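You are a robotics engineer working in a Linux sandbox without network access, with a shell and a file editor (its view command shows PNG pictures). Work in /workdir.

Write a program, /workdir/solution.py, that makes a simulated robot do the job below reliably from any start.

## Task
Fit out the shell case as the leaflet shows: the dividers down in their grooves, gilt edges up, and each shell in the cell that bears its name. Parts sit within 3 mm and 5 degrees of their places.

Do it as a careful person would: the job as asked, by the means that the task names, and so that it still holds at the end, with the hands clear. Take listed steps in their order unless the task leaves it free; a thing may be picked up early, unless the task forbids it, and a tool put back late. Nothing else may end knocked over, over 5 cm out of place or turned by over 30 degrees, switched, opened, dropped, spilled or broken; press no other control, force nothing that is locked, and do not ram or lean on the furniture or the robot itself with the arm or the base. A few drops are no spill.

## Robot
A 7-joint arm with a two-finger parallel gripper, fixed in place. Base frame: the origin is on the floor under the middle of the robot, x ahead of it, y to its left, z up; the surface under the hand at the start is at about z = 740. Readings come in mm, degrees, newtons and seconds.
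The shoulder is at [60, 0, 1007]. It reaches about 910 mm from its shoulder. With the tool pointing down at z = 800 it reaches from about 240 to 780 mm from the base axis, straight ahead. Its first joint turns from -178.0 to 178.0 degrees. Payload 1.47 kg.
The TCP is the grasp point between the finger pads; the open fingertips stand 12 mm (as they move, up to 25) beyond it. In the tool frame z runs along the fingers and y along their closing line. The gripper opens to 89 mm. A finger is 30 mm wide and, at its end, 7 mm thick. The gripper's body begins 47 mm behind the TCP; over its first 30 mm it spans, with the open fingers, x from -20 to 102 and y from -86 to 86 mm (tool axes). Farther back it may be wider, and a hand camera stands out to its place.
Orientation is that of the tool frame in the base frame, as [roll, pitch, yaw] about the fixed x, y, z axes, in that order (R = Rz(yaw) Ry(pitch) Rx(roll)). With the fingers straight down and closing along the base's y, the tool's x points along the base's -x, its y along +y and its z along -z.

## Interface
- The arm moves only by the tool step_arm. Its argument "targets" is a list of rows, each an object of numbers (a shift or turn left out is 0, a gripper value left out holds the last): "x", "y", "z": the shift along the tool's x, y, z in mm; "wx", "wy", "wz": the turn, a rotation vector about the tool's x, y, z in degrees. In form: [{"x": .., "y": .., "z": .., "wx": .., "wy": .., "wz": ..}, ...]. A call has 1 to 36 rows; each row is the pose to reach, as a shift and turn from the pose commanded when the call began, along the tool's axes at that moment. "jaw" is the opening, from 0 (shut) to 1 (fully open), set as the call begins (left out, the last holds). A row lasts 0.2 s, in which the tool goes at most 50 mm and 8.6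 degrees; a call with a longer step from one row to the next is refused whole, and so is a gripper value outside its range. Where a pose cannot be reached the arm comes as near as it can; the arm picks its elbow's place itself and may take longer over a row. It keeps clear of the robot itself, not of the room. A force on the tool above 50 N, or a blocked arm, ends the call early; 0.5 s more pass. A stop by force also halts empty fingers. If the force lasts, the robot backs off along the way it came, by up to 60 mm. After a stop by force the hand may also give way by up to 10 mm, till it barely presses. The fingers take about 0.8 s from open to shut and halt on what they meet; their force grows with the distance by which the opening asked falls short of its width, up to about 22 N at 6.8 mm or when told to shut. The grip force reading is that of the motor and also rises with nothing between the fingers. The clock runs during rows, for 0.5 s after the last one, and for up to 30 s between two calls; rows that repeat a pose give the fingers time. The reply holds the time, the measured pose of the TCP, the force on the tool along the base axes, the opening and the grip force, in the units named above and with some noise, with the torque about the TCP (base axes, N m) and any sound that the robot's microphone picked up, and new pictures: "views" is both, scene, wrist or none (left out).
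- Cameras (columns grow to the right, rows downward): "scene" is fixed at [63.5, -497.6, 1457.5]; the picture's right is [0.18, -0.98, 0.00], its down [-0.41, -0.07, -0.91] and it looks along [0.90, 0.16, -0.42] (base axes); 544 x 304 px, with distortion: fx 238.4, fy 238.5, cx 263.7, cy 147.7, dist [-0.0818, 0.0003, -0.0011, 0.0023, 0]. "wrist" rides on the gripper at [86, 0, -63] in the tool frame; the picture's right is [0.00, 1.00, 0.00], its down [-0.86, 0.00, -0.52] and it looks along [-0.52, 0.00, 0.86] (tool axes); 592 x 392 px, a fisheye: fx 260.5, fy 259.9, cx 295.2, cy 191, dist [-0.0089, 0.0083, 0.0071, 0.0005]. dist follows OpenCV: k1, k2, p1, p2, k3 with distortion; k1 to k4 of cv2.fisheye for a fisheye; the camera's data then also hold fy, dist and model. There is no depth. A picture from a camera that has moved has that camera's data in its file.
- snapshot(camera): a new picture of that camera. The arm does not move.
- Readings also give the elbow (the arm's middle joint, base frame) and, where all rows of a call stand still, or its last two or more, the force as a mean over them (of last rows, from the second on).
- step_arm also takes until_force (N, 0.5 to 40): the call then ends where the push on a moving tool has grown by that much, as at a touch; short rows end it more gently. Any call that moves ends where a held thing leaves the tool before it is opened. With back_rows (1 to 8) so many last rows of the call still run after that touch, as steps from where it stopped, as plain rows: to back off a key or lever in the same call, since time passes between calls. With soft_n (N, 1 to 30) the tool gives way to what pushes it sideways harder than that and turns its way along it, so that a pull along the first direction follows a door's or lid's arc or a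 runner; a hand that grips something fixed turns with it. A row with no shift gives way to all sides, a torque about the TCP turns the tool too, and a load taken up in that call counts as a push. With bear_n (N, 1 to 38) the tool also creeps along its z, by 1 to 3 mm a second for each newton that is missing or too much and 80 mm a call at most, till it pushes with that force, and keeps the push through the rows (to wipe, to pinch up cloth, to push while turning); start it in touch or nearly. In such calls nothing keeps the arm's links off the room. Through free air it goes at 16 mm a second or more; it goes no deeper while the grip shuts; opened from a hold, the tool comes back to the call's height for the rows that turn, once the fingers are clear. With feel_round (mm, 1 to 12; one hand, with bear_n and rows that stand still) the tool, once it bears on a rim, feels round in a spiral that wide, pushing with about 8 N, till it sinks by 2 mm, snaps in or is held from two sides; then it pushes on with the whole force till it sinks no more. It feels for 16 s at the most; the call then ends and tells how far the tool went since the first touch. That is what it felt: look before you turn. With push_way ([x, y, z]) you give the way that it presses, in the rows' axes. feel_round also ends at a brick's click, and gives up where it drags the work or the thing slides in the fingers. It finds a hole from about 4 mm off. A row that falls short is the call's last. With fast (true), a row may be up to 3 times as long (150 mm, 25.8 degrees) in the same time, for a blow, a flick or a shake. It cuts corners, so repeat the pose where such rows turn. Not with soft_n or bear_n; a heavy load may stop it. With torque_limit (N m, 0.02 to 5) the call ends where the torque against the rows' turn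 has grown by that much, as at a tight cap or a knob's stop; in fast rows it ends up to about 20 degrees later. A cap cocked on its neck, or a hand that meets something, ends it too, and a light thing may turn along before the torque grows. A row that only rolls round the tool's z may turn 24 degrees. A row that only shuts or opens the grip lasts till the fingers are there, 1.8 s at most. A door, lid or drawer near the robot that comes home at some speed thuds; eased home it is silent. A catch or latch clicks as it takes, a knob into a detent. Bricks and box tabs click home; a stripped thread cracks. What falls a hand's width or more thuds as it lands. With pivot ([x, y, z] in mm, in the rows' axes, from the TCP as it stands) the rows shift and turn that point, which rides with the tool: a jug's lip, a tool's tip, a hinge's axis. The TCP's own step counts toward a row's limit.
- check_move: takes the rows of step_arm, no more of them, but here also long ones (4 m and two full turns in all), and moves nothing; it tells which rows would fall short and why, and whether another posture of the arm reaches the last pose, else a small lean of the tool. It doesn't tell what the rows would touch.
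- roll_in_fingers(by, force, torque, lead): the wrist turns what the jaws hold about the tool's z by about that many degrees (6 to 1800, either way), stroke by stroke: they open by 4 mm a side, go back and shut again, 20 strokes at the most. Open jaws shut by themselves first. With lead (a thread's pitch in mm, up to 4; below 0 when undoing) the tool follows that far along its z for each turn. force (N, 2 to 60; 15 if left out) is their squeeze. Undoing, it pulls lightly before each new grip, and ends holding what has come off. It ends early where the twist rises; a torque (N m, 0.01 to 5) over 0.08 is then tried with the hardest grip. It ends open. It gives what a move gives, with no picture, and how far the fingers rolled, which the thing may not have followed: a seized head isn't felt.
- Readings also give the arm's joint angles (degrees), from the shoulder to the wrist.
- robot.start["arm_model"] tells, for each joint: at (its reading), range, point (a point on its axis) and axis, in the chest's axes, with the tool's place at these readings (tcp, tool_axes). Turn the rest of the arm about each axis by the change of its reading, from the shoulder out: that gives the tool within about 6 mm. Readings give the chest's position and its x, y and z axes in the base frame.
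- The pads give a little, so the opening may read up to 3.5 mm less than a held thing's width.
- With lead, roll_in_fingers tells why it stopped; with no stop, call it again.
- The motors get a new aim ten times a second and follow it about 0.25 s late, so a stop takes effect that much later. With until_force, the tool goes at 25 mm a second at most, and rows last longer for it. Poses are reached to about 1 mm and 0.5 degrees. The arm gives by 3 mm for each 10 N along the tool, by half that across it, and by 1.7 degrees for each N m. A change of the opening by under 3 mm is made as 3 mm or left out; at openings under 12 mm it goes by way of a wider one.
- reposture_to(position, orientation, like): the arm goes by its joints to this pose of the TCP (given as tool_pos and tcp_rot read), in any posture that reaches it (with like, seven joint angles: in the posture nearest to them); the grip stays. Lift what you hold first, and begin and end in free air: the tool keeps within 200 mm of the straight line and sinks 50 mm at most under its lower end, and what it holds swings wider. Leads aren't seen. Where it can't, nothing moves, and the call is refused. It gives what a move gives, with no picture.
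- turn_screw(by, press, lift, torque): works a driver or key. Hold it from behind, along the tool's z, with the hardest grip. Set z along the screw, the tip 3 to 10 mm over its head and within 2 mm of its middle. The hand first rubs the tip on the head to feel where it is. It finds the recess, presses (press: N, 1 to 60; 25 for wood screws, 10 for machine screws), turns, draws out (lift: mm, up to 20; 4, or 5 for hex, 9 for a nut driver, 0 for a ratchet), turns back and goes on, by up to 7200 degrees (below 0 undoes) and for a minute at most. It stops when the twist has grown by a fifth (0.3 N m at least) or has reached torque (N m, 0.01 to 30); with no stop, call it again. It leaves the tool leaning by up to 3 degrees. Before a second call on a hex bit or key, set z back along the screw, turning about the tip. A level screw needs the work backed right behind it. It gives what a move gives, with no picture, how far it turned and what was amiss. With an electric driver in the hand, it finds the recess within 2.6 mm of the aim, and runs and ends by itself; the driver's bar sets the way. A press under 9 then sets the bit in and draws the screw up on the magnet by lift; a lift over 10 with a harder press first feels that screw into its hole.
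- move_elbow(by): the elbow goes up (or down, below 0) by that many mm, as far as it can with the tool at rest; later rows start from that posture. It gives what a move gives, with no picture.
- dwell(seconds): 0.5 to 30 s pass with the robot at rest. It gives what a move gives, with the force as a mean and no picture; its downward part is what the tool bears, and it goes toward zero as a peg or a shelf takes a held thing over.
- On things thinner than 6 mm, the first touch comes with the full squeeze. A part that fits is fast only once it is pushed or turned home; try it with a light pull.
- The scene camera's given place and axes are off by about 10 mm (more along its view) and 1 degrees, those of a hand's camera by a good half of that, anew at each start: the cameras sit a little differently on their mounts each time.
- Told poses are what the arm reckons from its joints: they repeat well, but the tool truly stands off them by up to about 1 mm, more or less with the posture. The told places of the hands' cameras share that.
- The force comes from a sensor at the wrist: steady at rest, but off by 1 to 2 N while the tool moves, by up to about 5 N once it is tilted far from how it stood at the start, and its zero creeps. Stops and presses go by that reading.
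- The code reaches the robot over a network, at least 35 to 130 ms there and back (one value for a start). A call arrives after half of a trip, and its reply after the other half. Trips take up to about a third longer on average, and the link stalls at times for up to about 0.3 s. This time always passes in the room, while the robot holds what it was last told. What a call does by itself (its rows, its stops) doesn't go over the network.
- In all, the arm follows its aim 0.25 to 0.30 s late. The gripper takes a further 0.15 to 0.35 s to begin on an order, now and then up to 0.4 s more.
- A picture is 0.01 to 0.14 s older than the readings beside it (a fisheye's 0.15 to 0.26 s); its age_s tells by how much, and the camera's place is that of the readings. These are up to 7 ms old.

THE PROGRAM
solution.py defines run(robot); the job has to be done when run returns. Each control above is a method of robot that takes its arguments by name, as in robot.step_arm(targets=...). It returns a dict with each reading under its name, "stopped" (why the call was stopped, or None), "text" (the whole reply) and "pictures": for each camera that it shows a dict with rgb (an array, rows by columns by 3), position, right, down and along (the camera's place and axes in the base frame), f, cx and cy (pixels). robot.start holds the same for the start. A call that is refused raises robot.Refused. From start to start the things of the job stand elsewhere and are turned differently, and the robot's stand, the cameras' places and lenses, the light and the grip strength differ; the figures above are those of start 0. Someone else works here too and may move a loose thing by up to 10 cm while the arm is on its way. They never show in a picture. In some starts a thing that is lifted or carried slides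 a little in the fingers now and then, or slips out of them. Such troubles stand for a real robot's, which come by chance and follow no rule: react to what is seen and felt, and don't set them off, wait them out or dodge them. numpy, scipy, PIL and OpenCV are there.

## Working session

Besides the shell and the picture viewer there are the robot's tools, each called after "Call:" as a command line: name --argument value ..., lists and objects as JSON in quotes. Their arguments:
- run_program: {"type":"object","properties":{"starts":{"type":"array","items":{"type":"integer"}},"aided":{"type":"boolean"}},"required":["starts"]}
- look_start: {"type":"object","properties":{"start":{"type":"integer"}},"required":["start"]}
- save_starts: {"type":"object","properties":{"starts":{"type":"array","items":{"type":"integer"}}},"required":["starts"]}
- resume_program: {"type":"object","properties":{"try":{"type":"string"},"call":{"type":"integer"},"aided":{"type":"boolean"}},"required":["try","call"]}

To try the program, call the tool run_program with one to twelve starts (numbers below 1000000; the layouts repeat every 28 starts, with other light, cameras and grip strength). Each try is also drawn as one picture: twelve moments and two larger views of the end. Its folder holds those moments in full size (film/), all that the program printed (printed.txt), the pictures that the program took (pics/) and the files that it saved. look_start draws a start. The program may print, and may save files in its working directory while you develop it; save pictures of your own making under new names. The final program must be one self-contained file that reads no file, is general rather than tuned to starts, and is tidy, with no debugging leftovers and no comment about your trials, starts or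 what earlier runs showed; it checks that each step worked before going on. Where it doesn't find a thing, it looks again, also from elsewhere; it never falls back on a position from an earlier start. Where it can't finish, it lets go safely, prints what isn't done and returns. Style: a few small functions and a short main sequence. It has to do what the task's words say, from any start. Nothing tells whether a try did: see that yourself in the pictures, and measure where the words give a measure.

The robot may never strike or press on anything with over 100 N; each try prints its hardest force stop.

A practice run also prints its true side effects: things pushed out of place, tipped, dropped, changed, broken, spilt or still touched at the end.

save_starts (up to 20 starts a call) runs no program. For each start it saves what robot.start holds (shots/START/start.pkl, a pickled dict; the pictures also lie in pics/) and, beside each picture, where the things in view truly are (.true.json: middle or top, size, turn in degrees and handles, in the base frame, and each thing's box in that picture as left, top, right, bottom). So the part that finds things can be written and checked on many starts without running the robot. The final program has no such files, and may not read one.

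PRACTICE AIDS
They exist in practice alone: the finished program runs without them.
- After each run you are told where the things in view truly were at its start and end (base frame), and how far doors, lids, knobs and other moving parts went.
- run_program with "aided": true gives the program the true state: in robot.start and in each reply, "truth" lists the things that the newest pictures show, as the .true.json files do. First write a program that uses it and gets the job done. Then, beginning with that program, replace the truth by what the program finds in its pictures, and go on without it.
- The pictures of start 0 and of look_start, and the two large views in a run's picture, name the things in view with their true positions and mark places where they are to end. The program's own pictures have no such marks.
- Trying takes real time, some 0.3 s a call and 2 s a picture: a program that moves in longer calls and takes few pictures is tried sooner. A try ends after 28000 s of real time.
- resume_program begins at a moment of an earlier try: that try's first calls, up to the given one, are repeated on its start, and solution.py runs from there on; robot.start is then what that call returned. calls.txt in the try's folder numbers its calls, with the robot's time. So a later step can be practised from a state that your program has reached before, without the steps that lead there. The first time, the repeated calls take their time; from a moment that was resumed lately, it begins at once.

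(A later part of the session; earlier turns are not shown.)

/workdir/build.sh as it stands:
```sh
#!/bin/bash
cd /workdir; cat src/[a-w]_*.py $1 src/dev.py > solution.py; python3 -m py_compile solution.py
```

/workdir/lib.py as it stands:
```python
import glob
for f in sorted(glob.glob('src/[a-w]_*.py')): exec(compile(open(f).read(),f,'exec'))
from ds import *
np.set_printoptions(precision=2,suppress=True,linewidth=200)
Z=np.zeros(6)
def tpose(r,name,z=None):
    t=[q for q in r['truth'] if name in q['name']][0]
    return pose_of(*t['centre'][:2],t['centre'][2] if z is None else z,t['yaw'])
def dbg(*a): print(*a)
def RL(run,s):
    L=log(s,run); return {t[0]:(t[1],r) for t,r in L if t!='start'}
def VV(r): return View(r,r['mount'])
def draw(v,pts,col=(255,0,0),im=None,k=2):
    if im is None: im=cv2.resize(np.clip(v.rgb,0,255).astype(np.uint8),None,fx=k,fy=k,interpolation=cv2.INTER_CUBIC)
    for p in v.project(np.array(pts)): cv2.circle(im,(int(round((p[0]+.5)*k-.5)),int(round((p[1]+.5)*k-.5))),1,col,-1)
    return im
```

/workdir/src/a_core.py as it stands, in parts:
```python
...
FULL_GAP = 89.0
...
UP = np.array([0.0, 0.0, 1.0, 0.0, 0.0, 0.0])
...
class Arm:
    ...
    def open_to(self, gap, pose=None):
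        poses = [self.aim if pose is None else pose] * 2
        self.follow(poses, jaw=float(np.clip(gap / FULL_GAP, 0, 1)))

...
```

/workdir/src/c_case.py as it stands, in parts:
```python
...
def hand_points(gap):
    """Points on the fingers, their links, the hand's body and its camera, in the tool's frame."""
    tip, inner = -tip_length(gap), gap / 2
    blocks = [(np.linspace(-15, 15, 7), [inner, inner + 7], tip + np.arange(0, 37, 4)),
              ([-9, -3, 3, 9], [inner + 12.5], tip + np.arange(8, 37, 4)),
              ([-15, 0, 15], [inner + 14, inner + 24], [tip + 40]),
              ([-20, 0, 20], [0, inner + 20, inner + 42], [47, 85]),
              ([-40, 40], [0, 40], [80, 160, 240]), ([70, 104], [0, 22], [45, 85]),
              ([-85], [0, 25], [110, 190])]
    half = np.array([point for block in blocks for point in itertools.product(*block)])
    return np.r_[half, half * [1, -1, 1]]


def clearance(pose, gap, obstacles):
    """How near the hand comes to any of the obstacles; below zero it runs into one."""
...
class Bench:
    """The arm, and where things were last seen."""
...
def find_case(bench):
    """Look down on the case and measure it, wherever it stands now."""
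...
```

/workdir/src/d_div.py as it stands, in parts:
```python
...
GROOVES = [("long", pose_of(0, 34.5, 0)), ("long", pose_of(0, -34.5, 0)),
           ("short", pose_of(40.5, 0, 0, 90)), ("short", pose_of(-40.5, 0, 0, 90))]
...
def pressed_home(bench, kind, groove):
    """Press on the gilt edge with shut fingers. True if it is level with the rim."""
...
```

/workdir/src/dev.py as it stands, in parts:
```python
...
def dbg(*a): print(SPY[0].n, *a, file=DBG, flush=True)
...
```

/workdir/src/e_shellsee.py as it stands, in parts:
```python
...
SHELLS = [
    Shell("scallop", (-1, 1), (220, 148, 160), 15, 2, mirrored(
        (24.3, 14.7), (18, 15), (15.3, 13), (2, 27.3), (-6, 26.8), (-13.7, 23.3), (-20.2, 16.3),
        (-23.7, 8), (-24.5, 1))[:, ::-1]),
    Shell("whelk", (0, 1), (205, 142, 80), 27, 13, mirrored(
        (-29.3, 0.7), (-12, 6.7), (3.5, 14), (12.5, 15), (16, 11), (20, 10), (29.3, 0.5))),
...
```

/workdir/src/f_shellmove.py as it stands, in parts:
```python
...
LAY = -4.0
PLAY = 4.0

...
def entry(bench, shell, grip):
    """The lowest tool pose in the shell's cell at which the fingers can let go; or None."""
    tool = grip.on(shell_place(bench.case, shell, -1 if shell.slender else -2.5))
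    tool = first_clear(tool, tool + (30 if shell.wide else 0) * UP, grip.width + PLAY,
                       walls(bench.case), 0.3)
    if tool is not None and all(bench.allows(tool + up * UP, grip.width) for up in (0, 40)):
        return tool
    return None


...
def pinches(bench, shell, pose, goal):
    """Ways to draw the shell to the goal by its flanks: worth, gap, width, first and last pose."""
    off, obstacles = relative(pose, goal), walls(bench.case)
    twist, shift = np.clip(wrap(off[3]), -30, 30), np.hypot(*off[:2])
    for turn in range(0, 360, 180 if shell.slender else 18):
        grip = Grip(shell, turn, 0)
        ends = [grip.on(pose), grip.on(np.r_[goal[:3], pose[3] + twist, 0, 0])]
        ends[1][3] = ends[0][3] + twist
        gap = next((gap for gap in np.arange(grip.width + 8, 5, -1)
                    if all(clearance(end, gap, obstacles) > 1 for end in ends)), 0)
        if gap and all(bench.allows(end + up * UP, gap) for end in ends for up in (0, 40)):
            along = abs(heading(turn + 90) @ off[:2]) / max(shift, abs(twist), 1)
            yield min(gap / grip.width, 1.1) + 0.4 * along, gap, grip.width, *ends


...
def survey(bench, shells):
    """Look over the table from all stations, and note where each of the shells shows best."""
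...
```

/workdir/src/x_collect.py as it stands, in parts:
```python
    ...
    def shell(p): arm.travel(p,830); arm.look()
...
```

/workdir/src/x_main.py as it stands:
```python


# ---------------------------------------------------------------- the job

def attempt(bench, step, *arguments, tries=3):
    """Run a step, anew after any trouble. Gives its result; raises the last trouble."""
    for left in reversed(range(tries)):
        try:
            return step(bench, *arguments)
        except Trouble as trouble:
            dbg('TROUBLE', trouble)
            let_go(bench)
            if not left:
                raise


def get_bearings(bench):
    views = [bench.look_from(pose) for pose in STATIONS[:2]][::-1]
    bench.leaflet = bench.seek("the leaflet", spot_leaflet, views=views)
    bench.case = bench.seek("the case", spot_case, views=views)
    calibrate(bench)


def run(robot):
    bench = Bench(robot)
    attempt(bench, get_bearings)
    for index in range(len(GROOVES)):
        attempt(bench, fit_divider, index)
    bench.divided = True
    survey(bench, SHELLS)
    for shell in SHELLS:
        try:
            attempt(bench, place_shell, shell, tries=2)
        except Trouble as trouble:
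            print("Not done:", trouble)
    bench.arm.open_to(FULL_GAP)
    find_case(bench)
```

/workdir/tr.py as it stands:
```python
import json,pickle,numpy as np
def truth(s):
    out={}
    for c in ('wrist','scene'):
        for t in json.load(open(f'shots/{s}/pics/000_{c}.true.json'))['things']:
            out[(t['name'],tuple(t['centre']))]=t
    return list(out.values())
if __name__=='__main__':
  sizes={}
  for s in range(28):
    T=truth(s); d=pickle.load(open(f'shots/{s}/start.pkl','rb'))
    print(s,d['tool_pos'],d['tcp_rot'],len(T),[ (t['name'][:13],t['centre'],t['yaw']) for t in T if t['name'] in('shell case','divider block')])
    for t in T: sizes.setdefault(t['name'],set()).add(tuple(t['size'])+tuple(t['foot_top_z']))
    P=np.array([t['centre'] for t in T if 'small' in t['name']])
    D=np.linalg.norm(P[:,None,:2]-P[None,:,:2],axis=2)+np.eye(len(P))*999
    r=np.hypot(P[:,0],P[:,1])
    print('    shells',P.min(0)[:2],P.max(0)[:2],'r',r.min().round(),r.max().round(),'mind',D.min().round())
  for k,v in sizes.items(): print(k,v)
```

```bash
cd /workdir && grep -h "took" runs/013_*/dbg.txt runs/012_*/dbg.txt | awk '{$1="";print}' | sort | cut -c1-110 | uniq | head -50; cat plan_test.py
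```

```text
 took cockle turn 270.0 pitch 0 w 43.8 open 53.8 gap 42.9 ground -0.1 [-1.1, -0.1, 2.8]
 took cockle turn 270.0 pitch 0 w 43.8 open 53.8 gap 43.2 ground -0.1 [-0.7, -0.4, 2.6]
 took cockle turn 90.0 pitch 0 w 43.8 open 53.8 gap 42.9 ground -0.2 [-0.2, -0.4, 2.1]
 took cockle turn 90.0 pitch 0 w 43.8 open 53.8 gap 43.1 ground 0.2 [0.6, 0.3, 2.0]
 took cowrie turn 0.0 pitch 0 w 30.5 open 40.5 gap 31.6 ground 0.3 [0.1, -0.3, -0.1]
 took cowrie turn 180.0 pitch 0 w 30.5 open 40.5 gap 31.5 ground -0.0 [-0.2, -0.4, -0.7]
 took moon snail turn 270.0 pitch 0 w 39.8 open 49.8 gap 38.9 ground 0.2 [0.4, -0.1, -0.7]
 took moon snail turn 270.0 pitch 0 w 39.8 open 49.8 gap 39.3 ground -0.0 [-0.5, 0.4, 0.3]
 took moon snail turn 90.0 pitch 0 w 39.8 open 49.8 gap 38.8 ground 0.0 [0.2, -0.6, -0.9]
 took moon snail turn 90.0 pitch 0 w 39.8 open 49.8 gap 38.8 ground 0.1 [-0.1, -0.7, -0.7]
 took olive turn 0.0 pitch 0 w 22.0 open 32.0 gap 20.5 ground 0.0 [-0.1, 0.3, -1.4]
 took olive turn 180.0 pitch 0 w 22.0 open 32.0 gap 20.4 ground 0.3 [1.1, 0.8, -0.9]
 took olive turn 180.0 pitch 0 w 22.0 open 32.0 gap 20.5 ground -0.1 [-0.4, 0.0, 0.4]
 took olive turn 54.0 pitch 20 w 22.0 open 59.6 gap 21.3 ground 0.1 [1.1, 0.7, -0.5]
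 took scallop turn 270.0 pitch 0 w 54.3 open 64.3 gap 54.3 ground -0.2 [1.4, -1.4, 2.5]
 took scallop turn 90.0 pitch 0 w 54.3 open 64.3 gap 54.3 ground 0.0 [0.2, -1.5, 2.6]
 took scallop turn 90.0 pitch 0 w 54.3 open 64.3 gap 54.3 ground 0.2 [-0.4, -1.6, 2.1]
 took scallop turn 90.0 pitch 0 w 54.3 open 64.3 gap 54.5 ground 0.0 [-0.5, -0.1, 2.6]
 took scallop turn 90.0 pitch 10 w 54.3 open 64.3 gap 54.3 ground 0.1 [0.0, 0.7, 3.2]
 took starfish turn 270.0 pitch 0 w 49.3 open 59.3 gap 47.6 ground 0.2 [-0.2, 0.6, 1.2]
 took starfish turn 270.0 pitch 0 w 49.3 open 59.3 gap 51.5 ground 0.2 [-1.3, 0.0, 3.4]
 took turret turn 0.0 pitch 0 w 20.5 open 30.5 gap 18.8 ground -0.1 [-0.5, 0.0, 0.2]
 took turret turn 0.0 pitch 0 w 20.5 open 30.5 gap 18.8 ground 0.3 [0.7, 0.3, -0.8]
 took turret turn 0.0 pitch 0 w 20.5 open 30.5 gap 18.8 ground 0.3 [1.3, 0.0, -0.7]
 took turret turn 180.0 pitch 0 w 20.5 open 30.5 gap 18.6 ground -0.1 [0.3, -0.3, -1.3]
 took urchin turn 270.0 pitch 0 w 41.8 open 51.8 gap 40.7 ground -0.1 [0.0, -0.2, -1.3]
 took urchin turn 270.0 pitch 0 w 41.8 open 51.8 gap 40.9 ground -0.0 [-0.5, -0.1, 0.2]
 took urchin turn 90.0 pitch 0 w 41.8 open 45.8 gap 40.7 ground -1.0 [-0.2, -0.3, -1.1]
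 took whelk turn 180.0 pitch 0 w 29.9 open 39.9 gap 27.7 ground -0.0 [-0.4, -0.1, 0.2]
 took whelk turn 180.0 pitch 0 w 29.9 open 39.9 gap 27.7 ground -0.1 [-0.1, -0.1, -0.6]
 took whelk turn 180.0 pitch 0 w 29.9 open 39.9 gap 27.7 ground -0.1 [-0.4, -0.1, -0.1]
 took whelk turn 180.0 pitch 0 w 29.9 open 39.9 gap 27.7 ground 0.1 [0.1, -0.6, -0.5]
 took whelk turn 180.0 pitch 0 w 29.9 open 39.9 gap 27.7 ground 0.2 [0.2, 0.1, 0.1]
from lib import *
from tr import truth
import time
print([(s.name,s.slender,s.wide,np.ptp(s.outline[:,:2],axis=0).round(1)) for s in SHELLS])
class B(Bench):
    def __init__(s): s.shells={}; s.rack_turn=0
def mk(s):
    T=truth(s); b=B(); g=lambda n:[t for t in T if n in t['name']]
    c=[t for t in T if t['name']=='shell case'][0]; b.case=pose_of(*c['centre'][:2],RIM,c['yaw'])
    l=g('leaflet') or ([v for k,v in alltruth(log(s)).items() if 'leaflet' in k] if s in STARTS else [])
    if l: l=l[0]; b.leaflet=moved(pose_of(*l['centre'][:2],TABLE,l['yaw']+90),-90)
    else: b.leaflet=pose_of(max([800]+[t['centre'][0]+59 for t in g('small') if abs(t['centre'][1]-c['centre'][1])<230]),c['centre'][1],TABLE)
    b.D=sorted([(t['name'].split()[0],pose_of(*t['centre'][:2],RIM,t['yaw'])) for t in T if t['name'].endswith('divider')],key=lambda i:distance(i[1],SHOULDER))
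    b.rack_middle=np.mean([p for k,p in b.D],axis=0)
    for sh in SHELLS:
        t=g(sh.name)[0]; b.shells[sh]=pose_of(*t['centre'][:2],TABLE,t['yaw'])
    return b
if __name__=='__main__':
  for s in range(28):
    t0=time.time(); b=mk(s); o=[]
    for (k,p),(kk,gr) in zip(b.D[::-1],GROOVES):
        g=plan_divider(b,k,p,gr); o.append(None if g is None else (round(g[0]),round(g[4])))
    if None in o:
        o.append([a for a in sorted(range(-90,91,10),key=abs)[1:] if all(plan_divider(b,n,turned_about(p,b.rack_middle,a*sh),GROOVES[0][1]) is not None for n,p in b.D for sh in (.8,1))])
    q=[]
    for sh in SHELLS:
        p=b.shells[sh]; g=direct_grip(b,sh,p)
        if g: q.append(f'{sh.name[:4]}:{round(g.pose[4])}' if g.pose[4]>1 else '.')
        else:
            g=next(spare_grips(b,sh,p),None)
            q.append(f'{sh.name[:4]}[r{round(distance(p,SHOULDER))} '+('NONE]' if g is None else f'p{round(g.pose[4])} s{g.skew:.0f}]')+('' if any(entry(b,sh,Grip(sh,t,pp)) is not None for t in (0,90,180,270) for pp in (0,10,20)) else 'NOENTRY'))
    print(s,o,' '.join(q),round(time.time()-t0,1))
```

```bash
cd /workdir && python - <<'E'
p='src/c_case.py'; s=open(p).read()
s=s.replace("([-9, -3, 3, 9], [inner + 12.5], tip + np.arange(8, 37, 4))","([-8, -3, 3, 8], [inner + 13.8], tip + np.arange(8, 37, 4))")
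open(p,'w').write(s)
p='src/f_shellmove.py'; s=open(p).read()
s=s.replace("PLAY = 4.0","PLAY = 2.5")
s=s.replace("tool + (30 if shell.wide else 0) * UP, grip.width + PLAY,","tool + (30 if shell.wide else 0) * UP, grip.width + PLAY - 1,")
s=s.replace("for end in ends)), 0)","for end in ends)), 0)").replace("clearance(end, gap, obstacles) > 1 for","clearance(end, gap, obstacles) > 1.3 for")
open(p,'w').write(s)
E
time python plan_test.py 2>&1 | cut -c1-200
```

```text
[('scallop', np.False_, np.True_, array([54.3, 48.8])), ('whelk', np.True_, np.False_, array([58.5, 29.9])), ('cockle', np.False_, np.False_, array([43.8, 47.8])), ('cowrie', np.True_, np.False_, arra
0 [(-5, 25), (-5, 25), (-3, 20), (9, 10)] scal[r791 p30 s0] . . . . . . . . 0.3
1 [(0, 15), (-5, 25), (-5, 25), (-5, 25)] . . . . . . . . . 0.3
2 [(0, 15), (0, 15), (-5, 25), (-5, 25)] . . . . . . . . . 0.3
3 [(-5, 25), (-5, 25), (11, 5), (11, 5)] . . . . . . . . . 0.3
4 [None, None, None, (-5, 25), [40, 50, 60, -70, 70, -80, 80, -90, 90]] scal:10 . . . . . . . . 1.8
5 [(-5, 25), (-5, 25), (-5, 25), (-5, 25)] . . . . . . . . . 0.3
6 [(-5, 25), (-5, 25), (0, 15), (-5, 25)] . . . . star:20 . . . . 0.2
7 [(-5, 25), (-3, 20), (0, 15), (0, 15)] scal[r833 p40 s0] . cock[r758 p20 s0] . . moon[r799 p30 s0] . . oliv:10 0.4
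8 [(-16, 40), (-5, 25), (-5, 25), (-5, 25)] . . . . . . . . . 0.3
9 [(-14, 35), (-5, 25), (-5, 25), (-5, 25)] scal[r734 p10 s0] . . . . . . . . 0.3
10 [(-5, 25), (-5, 25), (0, 15), (-5, 25)] . . . . . . . . . 0.3
11 [(-5, 25), (-5, 25), (9, 10), (0, 15)] . whel:10 . . . . turr:10 . . 0.3
12 [(-5, 25), (-5, 25), (9, 10), (-5, 25)] . . cock:10 . . . . . . 0.3
13 [(-5, 25), (-5, 25), (-5, 25), (-5, 25)] . whel[r742 p20 s18] . . . . . . . 0.3
14 [(-5, 25), (-3, 20), (7, 15), (-3, 20)] . . . . star[r773 p20 s0] moon[r612 p0 s0] . . . 0.3
15 [(-3, 20), (-3, 20), (7, 15), (9, 10)] . . . cowr:20 . moon[r799 p30 s0] turr:10 . oliv:10 0.4
16 [(-5, 25), (-5, 25), (0, 15), (-3, 20)] . whel:10 . cowr:20 . . . . . 0.3
17 [(-5, 25), (-5, 25), (9, 10), (0, 15)] . . . . . . . . . 0.3
18 [(-61, 40), (-5, 25), (-3, 20), (-5, 25)] . whel:10 . . . . . . . 0.3
19 [(-5, 25), (-5, 25), (0, 15), (-3, 20)] . . . . . moon[r730 p10 s0] . . . 0.3
20 [None, None, (-5, 25), (-5, 25), [20, 30, 40, 50, 60, -70, 70, -80, 80, -90, 90]] . . . . . . . . oliv:10 1.7
21 [(-14, 35), (-5, 25), (-5, 25), (-5, 25)] . . . . . . . . . 0.3
22 [(9, 10), (9, 10), (-5, 25), (-5, 25)] scal:10 whel[r749 p20 s0] . . star:10 . . . . 0.3
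23 [(-24, 40), (-5, 25), (0, 15), (0, 15)] . . . . star:20 . . . . 0.3
24 [(-5, 25), (0, 15), (-5, 25), (-5, 25)] . . . . . . . . oliv[r359 p0 s0] 0.3
25 [(-5, 25), (-5, 25), (9, 10), (-3, 20)] . . . cowr[r777 p30 s54] . . turr[r800 p30 s18] . . 0.4
26 [(-5, 25), (-5, 25), (-5, 25), (0, 15)] . . . . . . . urch:10 . 0.3
27 [(-5, 25), (-5, 25), (0, 15), (0, 15)] . . . . . . . . oliv:10 0.3
real	0m12.301s
user	0m12.258s
sys	0m0.170s
```

```bash
cd /workdir && python - <<'E'
p='src/x_main.py'; s=open(p).read()
a=s.index('def run(robot):')
s=s[:a]+'''def lay_out_shells(bench):
    """Go through all shells once. Gives how many had to be moved, and what is amiss."""
    moved_ones, amiss = 0, []
    for shell in SHELLS:
        try:
            moved_ones += not attempt(bench, place_shell, shell, tries=2)
        except Trouble as trouble:
            amiss.append(str(trouble))
    return moved_ones, amiss


def run(robot):
    bench = Bench(robot)
    try:
        attempt(bench, get_bearings)
        for index in range(len(GROOVES)):
            attempt(bench, fit_divider, index)
        bench.divided = True
        survey(bench, SHELLS)
        for _ in range(3):
            dbg('ROUND')
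            changes, amiss = lay_out_shells(bench)
            if not changes:
                break
            for kind, groove in GROOVES[2:]:
                pressed_home(bench, kind, groove)
        print("Not done:", amiss) if amiss else print("Done.")
    except Trouble as trouble:
        print("Not done:", trouble)
    bench.arm.open_to(FULL_GAP)
    find_case(bench)
'''
open(p,'w').write(s)
E
./build.sh src/x_main.py
```

```text
(no output)
```

Call:
run_program --starts '[0,1,2,3,5,6,8,10,11,12]'

```text
start 0: the program ran to its end; ended at 1130 s after 763 calls; force stops 0; side effects: none; picture: runs/018_start0/film.png
truly, at the start (base frame, mm): shell case middle [447.0, 204.0, 757.0], turned 93.0 degrees; long divider middle [521.0, 558.0, 760.0], turned -1.0 degrees; long divider middle [520.0, 510.0, 760.0], turned -1.0 degrees; short divider middle [520.0, 462.0, 760.0], turned -1.0 degrees; short divider middle [519.0, 414.0, 760.0], turned -1.0 degrees; small scallop shell middle [843.0, -110.0, 747.0], turned -37.0 degrees; small whelk shell middle [611.0, -14.0, 753.0], turned 163.0 degrees; small cockle shell middle [741.0, 58.0, 750.0], turned 2.0 degrees; small cowrie shell middle [509.0, -132.0, 750.0], turned -141.0 degrees; small red starfish middle [691.0, 239.0, 747.0], turned -73.0 degrees; small moon snail shell middle [670.0, -237.0, 750.0], turned 87.0 degrees; small turret shell middle [395.0, -1.0, 749.0], turned 177.0 degrees; small urchin shell middle [503.0, -210.0, 751.0], turned -119.0 degrees; small olive shell middle [399.0, -79.0, 750.0], turned 17.0 degrees; divider block middle [520.0, 486.0, 747.0], turned -1.0 degrees
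truly, at the end (base frame, mm): shell case middle [447.0, 205.0, 757.0], turned 93.0 degrees; long divider middle [413.0, 203.0, 760.0], turned 93.0 degrees; long divider middle [481.0, 207.0, 760.0], turned 93.0 degrees; short divider middle [445.0, 245.0, 760.0], turned -177.0 degrees; short divider middle [450.0, 164.0, 760.0], turned 3.0 degrees; small scallop shell middle [386.0, 120.0, 753.0], turned 95.0 degrees; small whelk shell middle [381.0, 200.0, 759.0], turned 93.0 degrees; small cockle shell middle [378.0, 283.0, 756.0], turned 93.0 degrees; small cowrie shell middle [455.0, 124.0, 756.0], turned 93.0 degrees; small red starfish middle [450.0, 206.0, 753.0], turned 95.0 degrees; small moon snail shell middle [448.0, 285.0, 756.0], turned 96.0 degrees; small turret shell middle [524.0, 128.0, 755.0], turned 93.0 degrees; small urchin shell middle [520.0, 208.0, 757.0], turned 93.0 degrees; small olive shell middle [515.0, 289.0, 756.0], turned 94.0 degrees; divider block middle [520.0, 486.0, 747.0], turned -1.0 degrees
Done.

start 1: the program ran to its end; ended at 2111 s after 1403 calls; force stops 0; side effects: none; picture: runs/018_start1/film.png
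truly, at the start (base frame, mm): shell case middle [568.0, 157.0, 757.0], turned 173.0 degrees; long divider middle [578.0, 493.0, 760.0], turned 4.0 degrees; long divider middle [582.0, 445.0, 760.0], turned 4.0 degrees; short divider middle [586.0, 397.0, 760.0], turned 4.0 degrees; short divider middle [589.0, 349.0, 760.0], turned 4.0 degrees; small scallop shell middle [540.0, -251.0, 747.0], turned -96.0 degrees; small whelk shell middle [715.0, -43.0, 753.0], turned 41.0 degrees; small cockle shell middle [380.0, -157.0, 750.0], turned -125.0 degrees; small cowrie shell middle [316.0, -18.0, 750.0], turned 74.0 degrees; small red starfish middle [756.0, 55.0, 747.0], turned 7.0 degrees; small moon snail shell middle [637.0, -19.0, 750.0], turned 155.0 degrees; small turret shell middle [642.0, -120.0, 749.0], turned 61.0 degrees; small urchin shell middle [319.0, 72.0, 751.0], turned 147.0 degrees; small olive shell middle [444.0, -80.0, 750.0], turned -148.0 degrees
truly, at the end (base frame, mm): shell case middle [568.0, 157.0, 757.0], turned 173.0 degrees; long divider middle [563.0, 123.0, 760.0], turned -7.0 degrees; long divider middle [573.0, 192.0, 760.0], turned 173.0 degrees; short divider middle [528.0, 163.0, 760.0], turned 83.0 degrees; short divider middle [608.0, 153.0, 760.0], turned 83.0 degrees; small scallop shell middle [640.0, 83.0, 753.0], turned 175.0 degrees; small whelk shell middle [559.0, 92.0, 759.0], turned 173.0 degrees; small cockle shell middle [479.0, 103.0, 756.0], turned 174.0 degrees; small cowrie shell middle [647.0, 149.0, 756.0], turned 173.0 degrees; small red starfish middle [563.0, 172.0, 767.0], turned 168.0 degrees; small moon snail shell middle [489.0, 172.0, 756.0], turned 173.0 degrees; small turret shell middle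 [658.0, 220.0, 755.0], turned 174.0 degrees; small urchin shell middle [578.0, 230.0, 757.0], turned 172.0 degrees; small olive shell middle [498.0, 240.0, 756.0], turned 172.0 degrees; divider block middle [584.0, 421.0, 747.0], turned 4.0 degrees; shell case leaflet middle [906.0, 158.0, 873.0], turned -87.0 degrees
Not done: ['the cowrie is not to be seen', 'the starfish is not to be seen']

start 2: the program ran to its end; ended at 1605 s after 1004 calls; force stops 0; side effects: none; picture: runs/018_start2/film.png
truly, at the start (base frame, mm): shell case middle [625.0, 142.0, 757.0], turned -170.0 degrees; long divider middle [548.0, 547.0, 760.0], turned 18.0 degrees; long divider middle [562.0, 501.0, 760.0], turned 18.0 degrees; short divider middle [577.0, 455.0, 760.0], turned 18.0 degrees; short divider middle [592.0, 410.0, 760.0], turned 18.0 degrees; small scallop shell middle [311.0, 7.0, 747.0], turned -125.0 degrees; small whelk shell middle [485.0, -270.0, 753.0], turned 30.0 degrees; small cockle shell middle [538.0, -41.0, 750.0], turned 31.0 degrees; small cowrie shell middle [351.0, 102.0, 750.0], turned 43.0 degrees; small red starfish middle [699.0, -137.0, 747.0], turned 157.0 degrees; small moon snail shell middle [717.0, -44.0, 750.0], turned -50.0 degrees; small turret shell middle [571.0, -154.0, 749.0], turned 20.0 degrees; small urchin shell middle [377.0, -206.0, 751.0], turned -112.0 degrees; small olive shell middle [422.0, 161.0, 750.0], turned 124.0 degrees
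truly, at the end (base frame, mm): shell case middle [625.0, 142.0, 757.0], turned -170.0 degrees; long divider middle [631.0, 108.0, 760.0], turned 10.0 degrees; long divider middle [619.0, 177.0, 760.0], turned 10.0 degrees; short divider middle [585.0, 135.0, 760.0], turned 100.0 degrees; short divider middle [665.0, 149.0, 760.0], turned 100.0 degrees; small scallop shell middle [717.0, 92.0, 753.0], turned -170.0 degrees; small whelk shell middle [636.0, 78.0, 759.0], turned -169.0 degrees; small cockle shell middle [557.0, 65.0, 756.0], turned -170.0 degrees; small cowrie shell middle [635.0, 160.0, 756.0], turned -176.0 degrees; small red starfish middle [611.0, 131.0, 758.0], turned -130.0 degrees; small moon snail shell middle [544.0, 131.0, 756.0], turned -168.0 degrees; small turret shell middle [692.0, 230.0, 755.0], turned -170.0 degrees; small urchin shell middle [612.0, 214.0, 757.0], turned -170.0 degrees; small olive shell middle [533.0, 200.0, 756.0], turned -170.0 degrees; shell case leaflet middle [909.0, 211.0, 873.0], turned -88.0 degrees; divider block middle [570.0, 478.0, 747.0], turned 18.0 degrees
Not done: ['the cowrie is not to be seen', 'the starfish does not stay in its place']

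start 3: the program ran to its end; ended at 1209 s after 807 calls; force stops 0; side effects: none; picture: runs/018_start3/film.png
truly, at the start (base frame, mm): shell case middle [388.0, 73.0, 757.0], turned 94.0 degrees; long divider middle [676.0, 465.0, 760.0], turned -6.0 degrees; long divider middle [671.0, 418.0, 760.0], turned -6.0 degrees; short divider middle [666.0, 370.0, 760.0], turned -6.0 degrees; short divider middle [661.0, 322.0, 760.0], turned -6.0 degrees; small scallop shell middle [584.0, -152.0, 747.0], turned -13.0 degrees; small whelk shell middle [731.0, -47.0, 753.0], turned -115.0 degrees; small cockle shell middle [650.0, -41.0, 750.0], turned 86.0 degrees; small cowrie shell middle [366.0, -133.0, 750.0], turned -11.0 degrees; small red starfish middle [677.0, 69.0, 747.0], turned 119.0 degrees; small moon snail shell middle [448.0, -138.0, 750.0], turned -94.0 degrees; small turret shell middle [678.0, -151.0, 749.0], turned 151.0 degrees; small urchin shell middle [574.0, 78.0, 751.0], turned -41.0 degrees; small olive shell middle [597.0, -271.0, 750.0], turned 42.0 degrees
truly, at the end (base frame, mm): shell case middle [388.0, 73.0, 757.0], turned 94.0 degrees; long divider middle [354.0, 70.0, 760.0], turned 94.0 degrees; long divider middle [423.0, 76.0, 760.0], turned 94.0 degrees; short divider middle [386.0, 113.0, 760.0], turned 4.0 degrees; short divider middle [392.0, 33.0, 760.0], turned 4.0 degrees; small scallop shell middle [329.0, -13.0, 753.0], turned 95.0 degrees; small whelk shell middle [323.0, 69.0, 759.0], turned 93.0 degrees; small cockle shell middle [317.0, 149.0, 756.0], turned 94.0 degrees; small cowrie shell middle [398.0, -7.0, 756.0], turned 95.0 degrees; small red starfish middle [391.0,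 74.0, 753.0], turned 95.0 degrees; small moon snail shell middle [386.0, 154.0, 756.0], turned 96.0 degrees; small turret shell middle [468.0, -3.0, 755.0], turned 95.0 degrees; small urchin shell middle [462.0, 78.0, 757.0], turned 94.0 degrees; small olive shell middle [455.0, 159.0, 756.0], turned 94.0 degrees
Not done: ['the arm stopped on its way: None']

start 5: the program ran to its end; ended at 2083 s after 1369 calls; force stops 0; side effects: none; picture: runs/018_start5/film.png
truly, at the start (base frame, mm): shell case middle [495.0, 272.0, 757.0], turned -180.0 degrees; long divider middle [440.0, 593.0, 760.0], turned -3.0 degrees; long divider middle [437.0, 545.0, 760.0], turned -3.0 degrees; short divider middle [435.0, 498.0, 760.0], turned -3.0 degrees; short divider middle [432.0, 450.0, 760.0], turned -3.0 degrees; small scallop shell middle [470.0, -87.0, 747.0], turned -52.0 degrees; small whelk shell middle [678.0, 197.0, 753.0], turned -118.0 degrees; small cockle shell middle [643.0, 48.0, 750.0], turned 84.0 degrees; small cowrie shell middle [383.0, 10.0, 750.0], turned -73.0 degrees; small red starfish middle [750.0, -18.0, 747.0], turned 170.0 degrees; small moon snail shell middle [555.0, 23.0, 750.0], turned 80.0 degrees; small turret shell middle [703.0, 98.0, 749.0], turned 86.0 degrees; small urchin shell middle [566.0, -166.0, 751.0], turned 41.0 degrees; small olive shell middle [441.0, 87.0, 750.0], turned -111.0 degrees; divider block middle [436.0, 522.0, 747.0], turned -3.0 degrees; shell case leaflet middle [888.0, 267.0, 873.0], turned -90.0 degrees
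truly, at the end (base frame, mm): shell case middle [495.0, 273.0, 757.0], turned -180.0 degrees; long divider middle [495.0, 239.0, 760.0], turned -180.0 degrees; long divider middle [495.0, 308.0, 760.0], turned 0.0 degrees; short divider middle [454.0, 273.0, 760.0], turned 90.0 degrees; short divider middle [536.0, 273.0, 760.0], turned 90.0 degrees; small scallop shell middle [576.0, 208.0, 753.0], turned -179.0 degrees; small whelk shell middle [494.0, 207.0, 759.0], turned 180.0 degrees; small cockle shell middle [414.0, 209.0, 756.0], turned -180.0 degrees; small cowrie shell middle [576.0, 277.0, 756.0], turned -179.0 degrees; small red starfish middle [494.0, 276.0, 753.0], turned -180.0 degrees; small moon snail shell middle [402.0, 281.0, 756.0], turned 163.0 degrees; small turret shell middle [576.0, 346.0, 755.0], turned 179.0 degrees; small urchin shell middle [495.0, 346.0, 757.0], turned -179.0 degrees; small olive shell middle [413.0, 347.0, 756.0], turned 180.0 degrees; divider block middle [436.0, 522.0, 747.0], turned -3.0 degrees; shell case leaflet middle [888.0, 267.0, 873.0], turned -90.0 degrees
Not done: ['the moon snail is not to be seen']

start 6: the program ran to its end; ended at 1909 s after 1231 calls; force stops 0; side effects: none; picture: runs/018_start6/film.png
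truly, at the start (base frame, mm): shell case middle [596.0, 209.0, 757.0], turned -89.0 degrees; long divider middle [503.0, 546.0, 760.0], turned 8.0 degrees; long divider middle [509.0, 498.0, 760.0], turned 8.0 degrees; short divider middle [516.0, 451.0, 760.0], turned 8.0 degrees; short divider middle [523.0, 403.0, 760.0], turned 8.0 degrees; small scallop shell middle [746.0, -13.0, 747.0], turned 5.0 degrees; small whelk shell middle [493.0, -15.0, 753.0], turned -108.0 degrees; small cockle shell middle [642.0, 0.0, 750.0], turned 114.0 degrees; small cowrie shell middle [547.0, -190.0, 750.0], turned -142.0 degrees; small red starfish middle [769.0, 229.0, 747.0], turned 125.0 degrees; small moon snail shell middle [590.0, -109.0, 750.0], turned -139.0 degrees; small turret shell middle [566.0, -18.0, 749.0], turned 78.0 degrees; small urchin shell middle [413.0, -128.0, 751.0], turned 166.0 degrees; small olive shell middle [670.0, -238.0, 750.0], turned -139.0 degrees; divider block middle [513.0, 474.0, 747.0], turned 8.0 degrees
truly, at the end (base frame, mm): shell case middle [590.0, 208.0, 757.0], turned -89.0 degrees; long divider middle [625.0, 209.0, 760.0], turned 91.0 degrees; long divider middle [555.0, 208.0, 760.0], turned 91.0 degrees; short divider middle [591.0, 168.0, 760.0], turned 1.0 degrees; short divider middle [589.0, 249.0, 760.0], turned -179.0 degrees; small scallop shell middle [654.0, 291.0, 753.0], turned -86.0 degrees; small whelk shell middle [655.0, 211.0, 759.0], turned -91.0 degrees; small cockle shell middle [657.0, 130.0, 756.0], turned -88.0 degrees; small cowrie shell middle [584.0, 289.0, 756.0], turned -90.0 degrees; small red starfish middle [584.0, 217.0, 752.0], turned -77.0 degrees; small moon snail shell middle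 [588.0, 127.0, 756.0], turned -88.0 degrees; small turret shell middle [514.0, 289.0, 755.0], turned -88.0 degrees; small urchin shell middle [517.0, 206.0, 757.0], turned -89.0 degrees; small olive shell middle [518.0, 126.0, 756.0], turned -89.0 degrees; divider block middle [513.0, 474.0, 747.0], turned 8.0 degrees; shell case leaflet middle [933.0, 129.0, 873.0], turned -90.0 degrees
Not done: ['the starfish is not to be seen']

start 8: the program ran to its end; ended at 1400 s after 899 calls; force stops 0; side effects: none; picture: runs/018_start8/film.png
truly, at the start (base frame, mm): shell case middle [430.0, 340.0, 757.0], turned -90.0 degrees; long divider middle [460.0, 663.0, 760.0], turned -4.0 degrees; long divider middle [456.0, 615.0, 760.0], turned -4.0 degrees; short divider middle [453.0, 567.0, 760.0], turned -4.0 degrees; short divider middle [449.0, 519.0, 760.0], turned -4.0 degrees; small scallop shell middle [458.0, 95.0, 747.0], turned -31.0 degrees; small whelk shell middle [760.0, 67.0, 753.0], turned -169.0 degrees; small cockle shell middle [436.0, -62.0, 750.0], turned 135.0 degrees; small cowrie shell middle [364.0, 51.0, 750.0], turned -122.0 degrees; small red starfish middle [634.0, -53.0, 747.0], turned -98.0 degrees; small moon snail shell middle [627.0, 51.0, 750.0], turned 130.0 degrees; small turret shell middle [604.0, 320.0, 749.0], turned -3.0 degrees; small urchin shell middle [670.0, 128.0, 751.0], turned 171.0 degrees; small olive shell middle [661.0, 229.0, 750.0], turned -146.0 degrees; divider block middle [455.0, 591.0, 747.0], turned -4.0 degrees
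truly, at the end (base frame, mm): shell case middle [428.0, 340.0, 757.0], turned -90.0 degrees; long divider middle [463.0, 340.0, 760.0], turned 90.0 degrees; long divider middle [393.0, 340.0, 760.0], turned 90.0 degrees; short divider middle [428.0, 299.0, 760.0], turned 0.0 degrees; short divider middle [428.0, 381.0, 760.0], turned 0.0 degrees; small scallop shell middle [492.0, 422.0, 753.0], turned -88.0 degrees; small whelk shell middle [495.0, 341.0, 759.0], turned -90.0 degrees; small cockle shell middle [493.0, 259.0, 756.0], turned -89.0 degrees; small cowrie shell middle [423.0, 420.0, 756.0], turned -92.0 degrees; small red starfish middle [426.0, 341.0, 753.0], turned -97.0 degrees; small moon snail shell middle [423.0, 260.0, 756.0], turned -89.0 degrees; small turret shell middle [354.0, 421.0, 755.0], turned -90.0 degrees; small urchin shell middle [355.0, 340.0, 757.0], turned -90.0 degrees; small olive shell middle [356.0, 258.0, 756.0], turned -90.0 degrees; divider block middle [455.0, 591.0, 747.0], turned -4.0 degrees
Not done: ['the starfish does not stay in its place']

start 10: the program ran to its end; ended at 1247 s after 783 calls; force stops 0; side effects: none; picture: runs/018_start10/film.png
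truly, at the start (base frame, mm): shell case middle [555.0, 250.0, 757.0], turned -90.0 degrees; long divider middle [474.0, 612.0, 760.0], turned -6.0 degrees; long divider middle [469.0, 565.0, 760.0], turned -6.0 degrees; short divider middle [464.0, 517.0, 760.0], turned -6.0 degrees; short divider middle [458.0, 469.0, 760.0], turned -6.0 degrees; small scallop shell middle [624.0, -9.0, 747.0], turned -47.0 degrees; small whelk shell middle [505.0, 68.0, 753.0], turned -92.0 degrees; small cockle shell middle [422.0, -198.0, 750.0], turned -83.0 degrees; small cowrie shell middle [432.0, -58.0, 750.0], turned 138.0 degrees; small red starfish middle [733.0, 108.0, 747.0], turned 36.0 degrees; small moon snail shell middle [744.0, -14.0, 750.0], turned 153.0 degrees; small turret shell middle [583.0, -188.0, 749.0], turned 42.0 degrees; small urchin shell middle [306.0, 148.0, 751.0], turned 96.0 degrees; small olive shell middle [492.0, -155.0, 750.0], turned -11.0 degrees
truly, at the end (base frame, mm): shell case middle [552.0, 250.0, 757.0], turned -89.0 degrees; long divider middle [587.0, 250.0, 760.0], turned 91.0 degrees; long divider middle [517.0, 250.0, 760.0], turned 91.0 degrees; short divider middle [553.0, 210.0, 760.0], turned 1.0 degrees; short divider middle [552.0, 290.0, 760.0], turned 1.0 degrees; small scallop shell middle [617.0, 331.0, 753.0], turned -90.0 degrees; small whelk shell middle [618.0, 250.0, 759.0], turned -91.0 degrees; small cockle shell middle [618.0, 169.0, 756.0], turned -89.0 degrees; small cowrie shell middle [549.0, 330.0, 756.0], turned -91.0 degrees; small red starfish middle [550.0, 250.0, 753.0], turned -91.0 degrees; small moon snail shell middle [549.0, 170.0, 756.0], turned -88.0 degrees; small turret shell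 middle [478.0, 332.0, 755.0], turned -89.0 degrees; small urchin shell middle [306.0, 148.0, 751.0], turned 96.0 degrees; small olive shell middle [480.0, 168.0, 756.0], turned -90.0 degrees; divider block middle [466.0, 541.0, 747.0], turned -6.0 degrees; shell case leaflet middle [908.0, 345.0, 873.0], turned -88.0 degrees
Not done: ['the arm stopped on its way: None']

start 11: the program ran to its end; ended at 1512 s after 1027 calls; force stops 0; side effects: none; picture: runs/018_start11/film.png
truly, at the start (base frame, mm): shell case middle [552.0, 139.0, 757.0], turned -89.0 degrees; long divider middle [538.0, 483.0, 760.0], turned -12.0 degrees; long divider middle [528.0, 436.0, 760.0], turned -12.0 degrees; short divider middle [519.0, 389.0, 760.0], turned -12.0 degrees; short divider middle [509.0, 342.0, 760.0], turned -12.0 degrees; small scallop shell middle [403.0, -186.0, 747.0], turned -81.0 degrees; small whelk shell middle [744.0, 248.0, 753.0], turned -128.0 degrees; small cockle shell middle [724.0, 37.0, 750.0], turned -146.0 degrees; small cowrie shell middle [517.0, -72.0, 750.0], turned 28.0 degrees; small red starfish middle [623.0, -137.0, 747.0], turned -140.0 degrees; small moon snail shell middle [593.0, -254.0, 750.0], turned 92.0 degrees; small turret shell middle [739.0, -38.0, 749.0], turned 13.0 degrees; small urchin shell middle [744.0, -134.0, 751.0], turned 132.0 degrees; small olive shell middle [375.0, 177.0, 750.0], turned 15.0 degrees; divider block middle [523.0, 413.0, 747.0], turned -12.0 degrees
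truly, at the end (base frame, mm): shell case middle [549.0, 139.0, 757.0], turned -88.0 degrees; long divider middle [583.0, 140.0, 760.0], turned 92.0 degrees; long divider middle [514.0, 138.0, 760.0], turned 92.0 degrees; short divider middle [550.0, 98.0, 760.0], turned 2.0 degrees; short divider middle [547.0, 180.0, 760.0], turned 2.0 degrees; small scallop shell middle [612.0, 222.0, 753.0], turned -87.0 degrees; small whelk shell middle [615.0, 140.0, 759.0], turned -88.0 degrees; small cockle shell middle [618.0, 60.0, 756.0], turned -88.0 degrees; small cowrie shell middle [540.0, 219.0, 756.0], turned -89.0 degrees; small red starfish middle [534.0, 127.0, 768.0], turned -94.0 degrees; small moon snail shell middle [547.0, 58.0, 756.0], turned -86.0 degrees; small turret shell middle [473.0, 217.0, 755.0], turned -88.0 degrees; small urchin shell middle [475.0, 137.0, 757.0], turned -88.0 degrees; small olive shell middle [478.0, 55.0, 756.0], turned -87.0 degrees; divider block middle [523.0, 413.0, 747.0], turned -12.0 degrees; shell case leaflet middle [896.0, 168.0, 873.0], turned -88.0 degrees
Not done: ['the starfish is not to be seen']

start 12: the program ran to its end; ended at 1926 s after 1241 calls; force stops 0; side effects: none; picture: runs/018_start12/film.png
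truly, at the start (base frame, mm): shell case middle [516.0, 120.0, 757.0], turned -101.0 degrees; long divider middle [509.0, 491.0, 760.0], turned -19.0 degrees; long divider middle [494.0, 446.0, 760.0], turned -19.0 degrees; short divider middle [478.0, 400.0, 760.0], turned -19.0 degrees; short divider middle [463.0, 355.0, 760.0], turned -19.0 degrees; small scallop shell middle [689.0, -206.0, 747.0], turned 5.0 degrees; small whelk shell middle [685.0, -118.0, 753.0], turned 67.0 degrees; small cockle shell middle [729.0, 197.0, 750.0], turned -122.0 degrees; small cowrie shell middle [512.0, -206.0, 750.0], turned -150.0 degrees; small red starfish middle [270.0, -81.0, 747.0], turned -163.0 degrees; small moon snail shell middle [715.0, 27.0, 750.0], turned 154.0 degrees; small turret shell middle [366.0, -239.0, 749.0], turned -156.0 degrees; small urchin shell middle [484.0, -117.0, 751.0], turned 105.0 degrees; small olive shell middle [591.0, -120.0, 750.0], turned -97.0 degrees; divider block middle [486.0, 423.0, 747.0], turned -19.0 degrees
truly, at the end (base frame, mm): shell case middle [511.0, 120.0, 757.0], turned -101.0 degrees; long divider middle [545.0, 114.0, 760.0], turned 79.0 degrees; long divider middle [477.0, 127.0, 760.0], turned 79.0 degrees; short divider middle [503.0, 81.0, 760.0], turned -12.0 degrees; short divider middle [519.0, 160.0, 760.0], turned 169.0 degrees; small scallop shell middle [591.0, 188.0, 753.0], turned -102.0 degrees; small whelk shell middle [575.0, 107.0, 759.0], turned -103.0 degrees; small cockle shell middle [560.0, 30.0, 755.0], turned 157.0 degrees; small cowrie shell middle [522.0, 199.0, 756.0], turned -100.0 degrees; small red starfish middle [496.0, 118.0, 767.0], turned -109.0 degrees; small moon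 snail shell middle [491.0, 41.0, 756.0], turned -103.0 degrees; small turret shell middle [455.0, 214.0, 755.0], turned -101.0 degrees; small urchin shell middle [440.0, 134.0, 757.0], turned -101.0 degrees; small olive shell middle [424.0, 56.0, 756.0], turned -103.0 degrees; divider block middle [486.0, 422.0, 747.0], turned -19.0 degrees
Not done: ['the cockle is not to be seen', 'the starfish is not to be seen']
```

```bash
cd /workdir; ls runs/018_start1 runs/018_start1/film; grep -c . runs/018_*/dbg.txt | tr '\n' ' '; echo; grep -H "TROUBLE" runs/018_*/dbg.txt | sed 's/runs.018_//; s/.dbg.txt//' | cut -c1-130; grep -H "left the tool" runs/018_*/calls_log.txt | cut -c1-150
```

```text
runs/018_start1:
calls.txt
calls_log.txt
dbg.txt
film
film.png
log.pkl
pics
printed.txt
solution.py
states.pkl

runs/018_start1/film:
00_0s.png
01_54s.png
02_117s.png
03_196s.png
04_302s.png
05_464s.png
06_708s.png
07_873s.png
08_1077s.png
09_1326s.png
10_1718s.png
11_2111s.png
runs/018_start0/dbg.txt:124 runs/018_start1/dbg.txt:147 runs/018_start10/dbg.txt:139 runs/018_start11/dbg.txt:136 runs/018_start12/dbg.txt:167 runs/018_start2/dbg.txt:177 runs/018_start3/dbg.txt:139 runs/018_start5/dbg.txt:237 runs/018_start6/dbg.txt:186 runs/018_start8/dbg.txt:172 
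start0:154 TROUBLE the arm stopped on its way: stopped in row 3: the held thing left the tool; the commanded pose is now the measu
start1:402 TROUBLE the cowrie is not to be seen
start1:470 TROUBLE the cowrie is not to be seen
start1:557 TROUBLE the starfish is not to be seen
start1:621 TROUBLE the starfish is not to be seen
start1:852 TROUBLE the cowrie is not to be seen
start1:920 TROUBLE the cowrie is not to be seen
start1:986 TROUBLE the starfish is not to be seen
start1:1050 TROUBLE the starfish is not to be seen
start1:1179 TROUBLE the cowrie is not to be seen
start1:1247 TROUBLE the cowrie is not to be seen
start1:1311 TROUBLE the starfish is not to be seen
start1:1375 TROUBLE the starfish is not to be seen
start10:497 TROUBLE the arm stopped on its way: None
start10:502 TROUBLE the arm stopped on its way: None
start10:634 TROUBLE the arm stopped on its way: None
start10:639 TROUBLE the arm stopped on its way: None
start10:749 TROUBLE the arm stopped on its way: None
start10:753 TROUBLE the arm stopped on its way: None
start11:424 TROUBLE the starfish cannot be reached in its cell
start11:495 TROUBLE the starfish is not to be seen
start11:726 TROUBLE the starfish is not to be seen
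start11:797 TROUBLE the starfish is not to be seen
start11:929 TROUBLE the starfish is not to be seen
start11:997 TROUBLE the starfish is not to be seen
start12:143 TROUBLE the divider does not go into its groove
start12:259 TROUBLE the divider does not go into its groove
start12:504 TROUBLE the cell of the cockle is out of reach
start12:536 TROUBLE the cell of the cockle is out of reach
start12:632 TROUBLE the starfish cannot be reached in its cell
start12:706 TROUBLE the starfish is not to be seen
start12:749 TROUBLE the turret does not go into its cell
start12:1001 TROUBLE the cockle is not to be seen
start12:1069 TROUBLE the cockle is not to be seen
start12:1142 TROUBLE the starfish is not to be seen
start12:1213 TROUBLE the starfish is not to be seen
start2:328 TROUBLE the arm stopped on its way: stopped in row 17: the held thing left the tool; the commanded pose is now the meas
start2:397 TROUBLE the cowrie is not to be seen
start2:479 TROUBLE the starfish does not stay in its place
start2:550 TROUBLE the starfish does not stay in its place
start2:766 TROUBLE the cowrie is not to be seen
start2:834 TROUBLE the cowrie is not to be seen
start2:906 TROUBLE the starfish does not stay in its place
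start2:977 TROUBLE the starfish does not stay in its place
start3:116 TROUBLE the divider does not go into its groove
start3:743 TROUBLE the arm stopped on its way: None
start3:752 TROUBLE the arm stopped on its way: None
start5:471 TROUBLE the starfish does not stay in its place
start5:544 TROUBLE the starfish does not stay in its place
start5:559 TROUBLE the arm stopped on its way: stopped in row 8: the held thing left the tool; the commanded pose is now the measu
start5:692 TROUBLE the moon snail does not stay in its place
start5:892 TROUBLE the starfish does not stay in its place
start5:1029 TROUBLE the moon snail is not to be seen
start5:1097 TROUBLE the moon snail is not to be seen
start5:1261 TROUBLE the moon snail is not to be seen
start5:1332 TROUBLE the moon snail is not to be seen
start6:186 TROUBLE the divider does not go into its groove
start6:258 TROUBLE the divider does not go into its groove
start6:607 TROUBLE the arm stopped on its way: stopped in row 17: the held thing left the tool; the commanded pose is now the meas
start6:676 TROUBLE the starfish is not to be seen
start6:933 TROUBLE the starfish is not to be seen
start6:1001 TROUBLE the starfish is not to be seen
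start6:1133 TROUBLE the starfish is not to be seen
start6:1201 TROUBLE the starfish is not to be seen
start8:143 TROUBLE the divider does not go into its groove
start8:465 TROUBLE the starfish cannot be reached in its cell
start8:542 TROUBLE the starfish does not stay in its place
start8:776 TROUBLE the starfish does not stay in its place
start8:868 TROUBLE the starfish does not stay in its place
runs/018_start0/calls_log.txt:154 231.2 attempt>fit_divider [516.3, 461.3, 829.2, -0.8, 20.1, -0.1] e [-0.5, -0.5, -0.4, -0.0] F [0.3, -0.3, 0.4] [0.0
runs/018_start1/calls_log.txt:760 1198.3 draw_shell>come_free>withdraw [639.2, 82.5, 802.1, -97.4, -0.1, -0.2] e [-0.4, -0.1, -11.9, -0.2] F [0.3, 0.0
runs/018_start10/calls_log.txt:253 402.8 place_shell>draw_shell>open_to [624.9, 334.9, 775.3, 36.5, -0.1, 0.0] e [-0.2, -0.3, -0.7, 0.1] F [-0.7, -2.1
runs/018_start10/calls_log.txt:573 955.9 place_shell>draw_shell>open_to [621.1, 331.5, 778.0, -36.3, 0.3, -0.1] e [0.4, -0.2, 2.1, 0.0] F [0.4, 0.4, 1
runs/018_start10/calls_log.txt:586 982.9 place_shell>draw_shell>open_to [616.4, 333.1, 779.1, -3.2, -0.0, 0.0] e [0.5, 0.4, 2.4, -0.2] F [0.6, 0.5, 0.
runs/018_start10/calls_log.txt:688 1122.7 place_shell>draw_shell>open_to [615.1, 331.8, 776.9, -22.3, -0.1, 0.1] e [0.2, -0.4, 0.5, -0.1] F [0.4, -0.9
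runs/018_start12/calls_log.txt:429 654.7 place_shell>draw_shell>open_to [578.5, 101.5, 794.6, -109.1, 0.1, 0.3] e [1.1, 0.1, 4.5, -0.1] F [0.2, -0.7, 
runs/018_start12/calls_log.txt:430 655.4 attempt>place_shell>draw_shell [577.6, 101.1, 792.9, -108.2, 0.1, 0.4] e [2.3, -0.6, 2.8, -6.9] F [-0.3, -0.2
runs/018_start12/calls_log.txt:443 681.1 attempt>place_shell>draw_shell [577.2, 101.3, 791.5, -102.8, 0.1, 0.7] e [1.8, -0.5, 1.9, -1.5] F [-0.1, 0.2,
runs/018_start12/calls_log.txt:455 705.2 place_shell>draw_shell>open_to [579.6, 102.2, 792.9, -108.9, 0.1, 0.3] e [1.2, 0.5, 2.5, 0.2] F [-1.0, 0.1, 1
runs/018_start12/calls_log.txt:505 788.7 attempt>let_go>travel [729.4, 196.4, 850.5, -32.9, -0.1, -0.2] e [-0.1, 0.1, 0.5, 0.0] F [-0.6, 0.3, 0.7] [-0
runs/018_start12/calls_log.txt:536 838.7 look_down>look_from>look [447.8, 102.5, 887.4, 14.8, 15.2, -0.0] e [-0.1, -0.5, 0.3, -0.0] F [-0.5, 0.4, 0.3]
runs/018_start2/calls_log.txt:328 516.8 place_shell>lay_in_cell>travel [661.6, 153.9, 813.5, -7.6, -0.1, 0.2] e [-42.3, -6.8, -0.1, -17.7] F [-0.5, 0.
runs/018_start3/calls_log.txt:389 595.5 place_shell>draw_shell>open_to [321.5, 75.0, 789.4, 93.6, 0.1, 0.0] e [0.4, 0.4, -0.2, 0.0] F [-1.5, -0.9, 2.8
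runs/018_start3/calls_log.txt:391 599.3 place_shell>draw_shell>open_to [322.7, 74.1, 792.2, 94.5, 0.2, 0.0] e [-0.2, 0.5, 2.6, 0.0] F [-0.5, -0.7, 0.8
runs/018_start5/calls_log.txt:559 847.4 place_shell>lay_in_cell>travel [470.9, 174.8, 812.9, 48.4, 0.1, -0.3] e [57.0, -102.8, -0.0, -41.5] F [-0.3, 0
runs/018_start5/calls_log.txt:666 1028.2 attempt>place_shell>draw_shell [411.8, 276.0, 782.0, -80.9, -0.0, 0.3] e [-1.8, -1.1, 1.0, 27.1] F [0.3, 0.8,
runs/018_start5/calls_log.txt:1142 1753.1 place_shell>draw_shell>open_to [578.9, 204.6, 776.2, -51.3, 0.3, -0.1] e [0.3, 0.3, 1.6, 0.2] F [0.2, 0.8, 2
runs/018_start5/calls_log.txt:1143 1754.2 attempt>place_shell>draw_shell [579.1, 205.1, 777.0, -52.6, 0.3, -0.2] e [0.6, -0.1, 2.4, 1.6] F [0.1, 0.7, 
runs/018_start6/calls_log.txt:454 686.5 place_shell>draw_shell>open_to [658.3, 204.1, 789.8, -92.5, -0.0, 0.1] e [-0.1, -0.0, -0.4, 0.1] F [-0.2, 0.1,
runs/018_start6/calls_log.txt:607 972.5 place_shell>lay_in_cell>travel [615.4, 211.6, 813.3, 144.5, 10.1, 0.1] e [22.9, 2.9, -0.4, -19.1] F [-1.2, -0.
runs/018_start6/calls_log.txt:832 1323.5 place_shell>draw_shell>open_to [656.6, 205.5, 790.3, -92.0, -0.3, 0.0] e [-0.3, -0.2, 0.0, 0.0] F [0.0, -0.6,
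runs/018_start6/calls_log.txt:834 1327.8 place_shell>draw_shell>open_to [655.2, 203.9, 792.6, -88.6, -0.0, -0.2] e [-0.2, -0.6, 2.3, -0.0] F [-0.4, -0
runs/018_start6/calls_log.txt:845 1348.7 place_shell>draw_shell>open_to [655.6, 206.3, 790.3, -92.8, 0.2, -0.2] e [0.3, -0.2, 0.0, 0.1] F [-0.4, -0.2,
runs/018_start8/calls_log.txt:827 1285.5 attempt>place_shell>draw_shell [427.6, 341.9, 776.9, 152.3, -0.1, -0.2] e [2.8, -0.1, 1.3, -10.3] F [2.0, -0.
```

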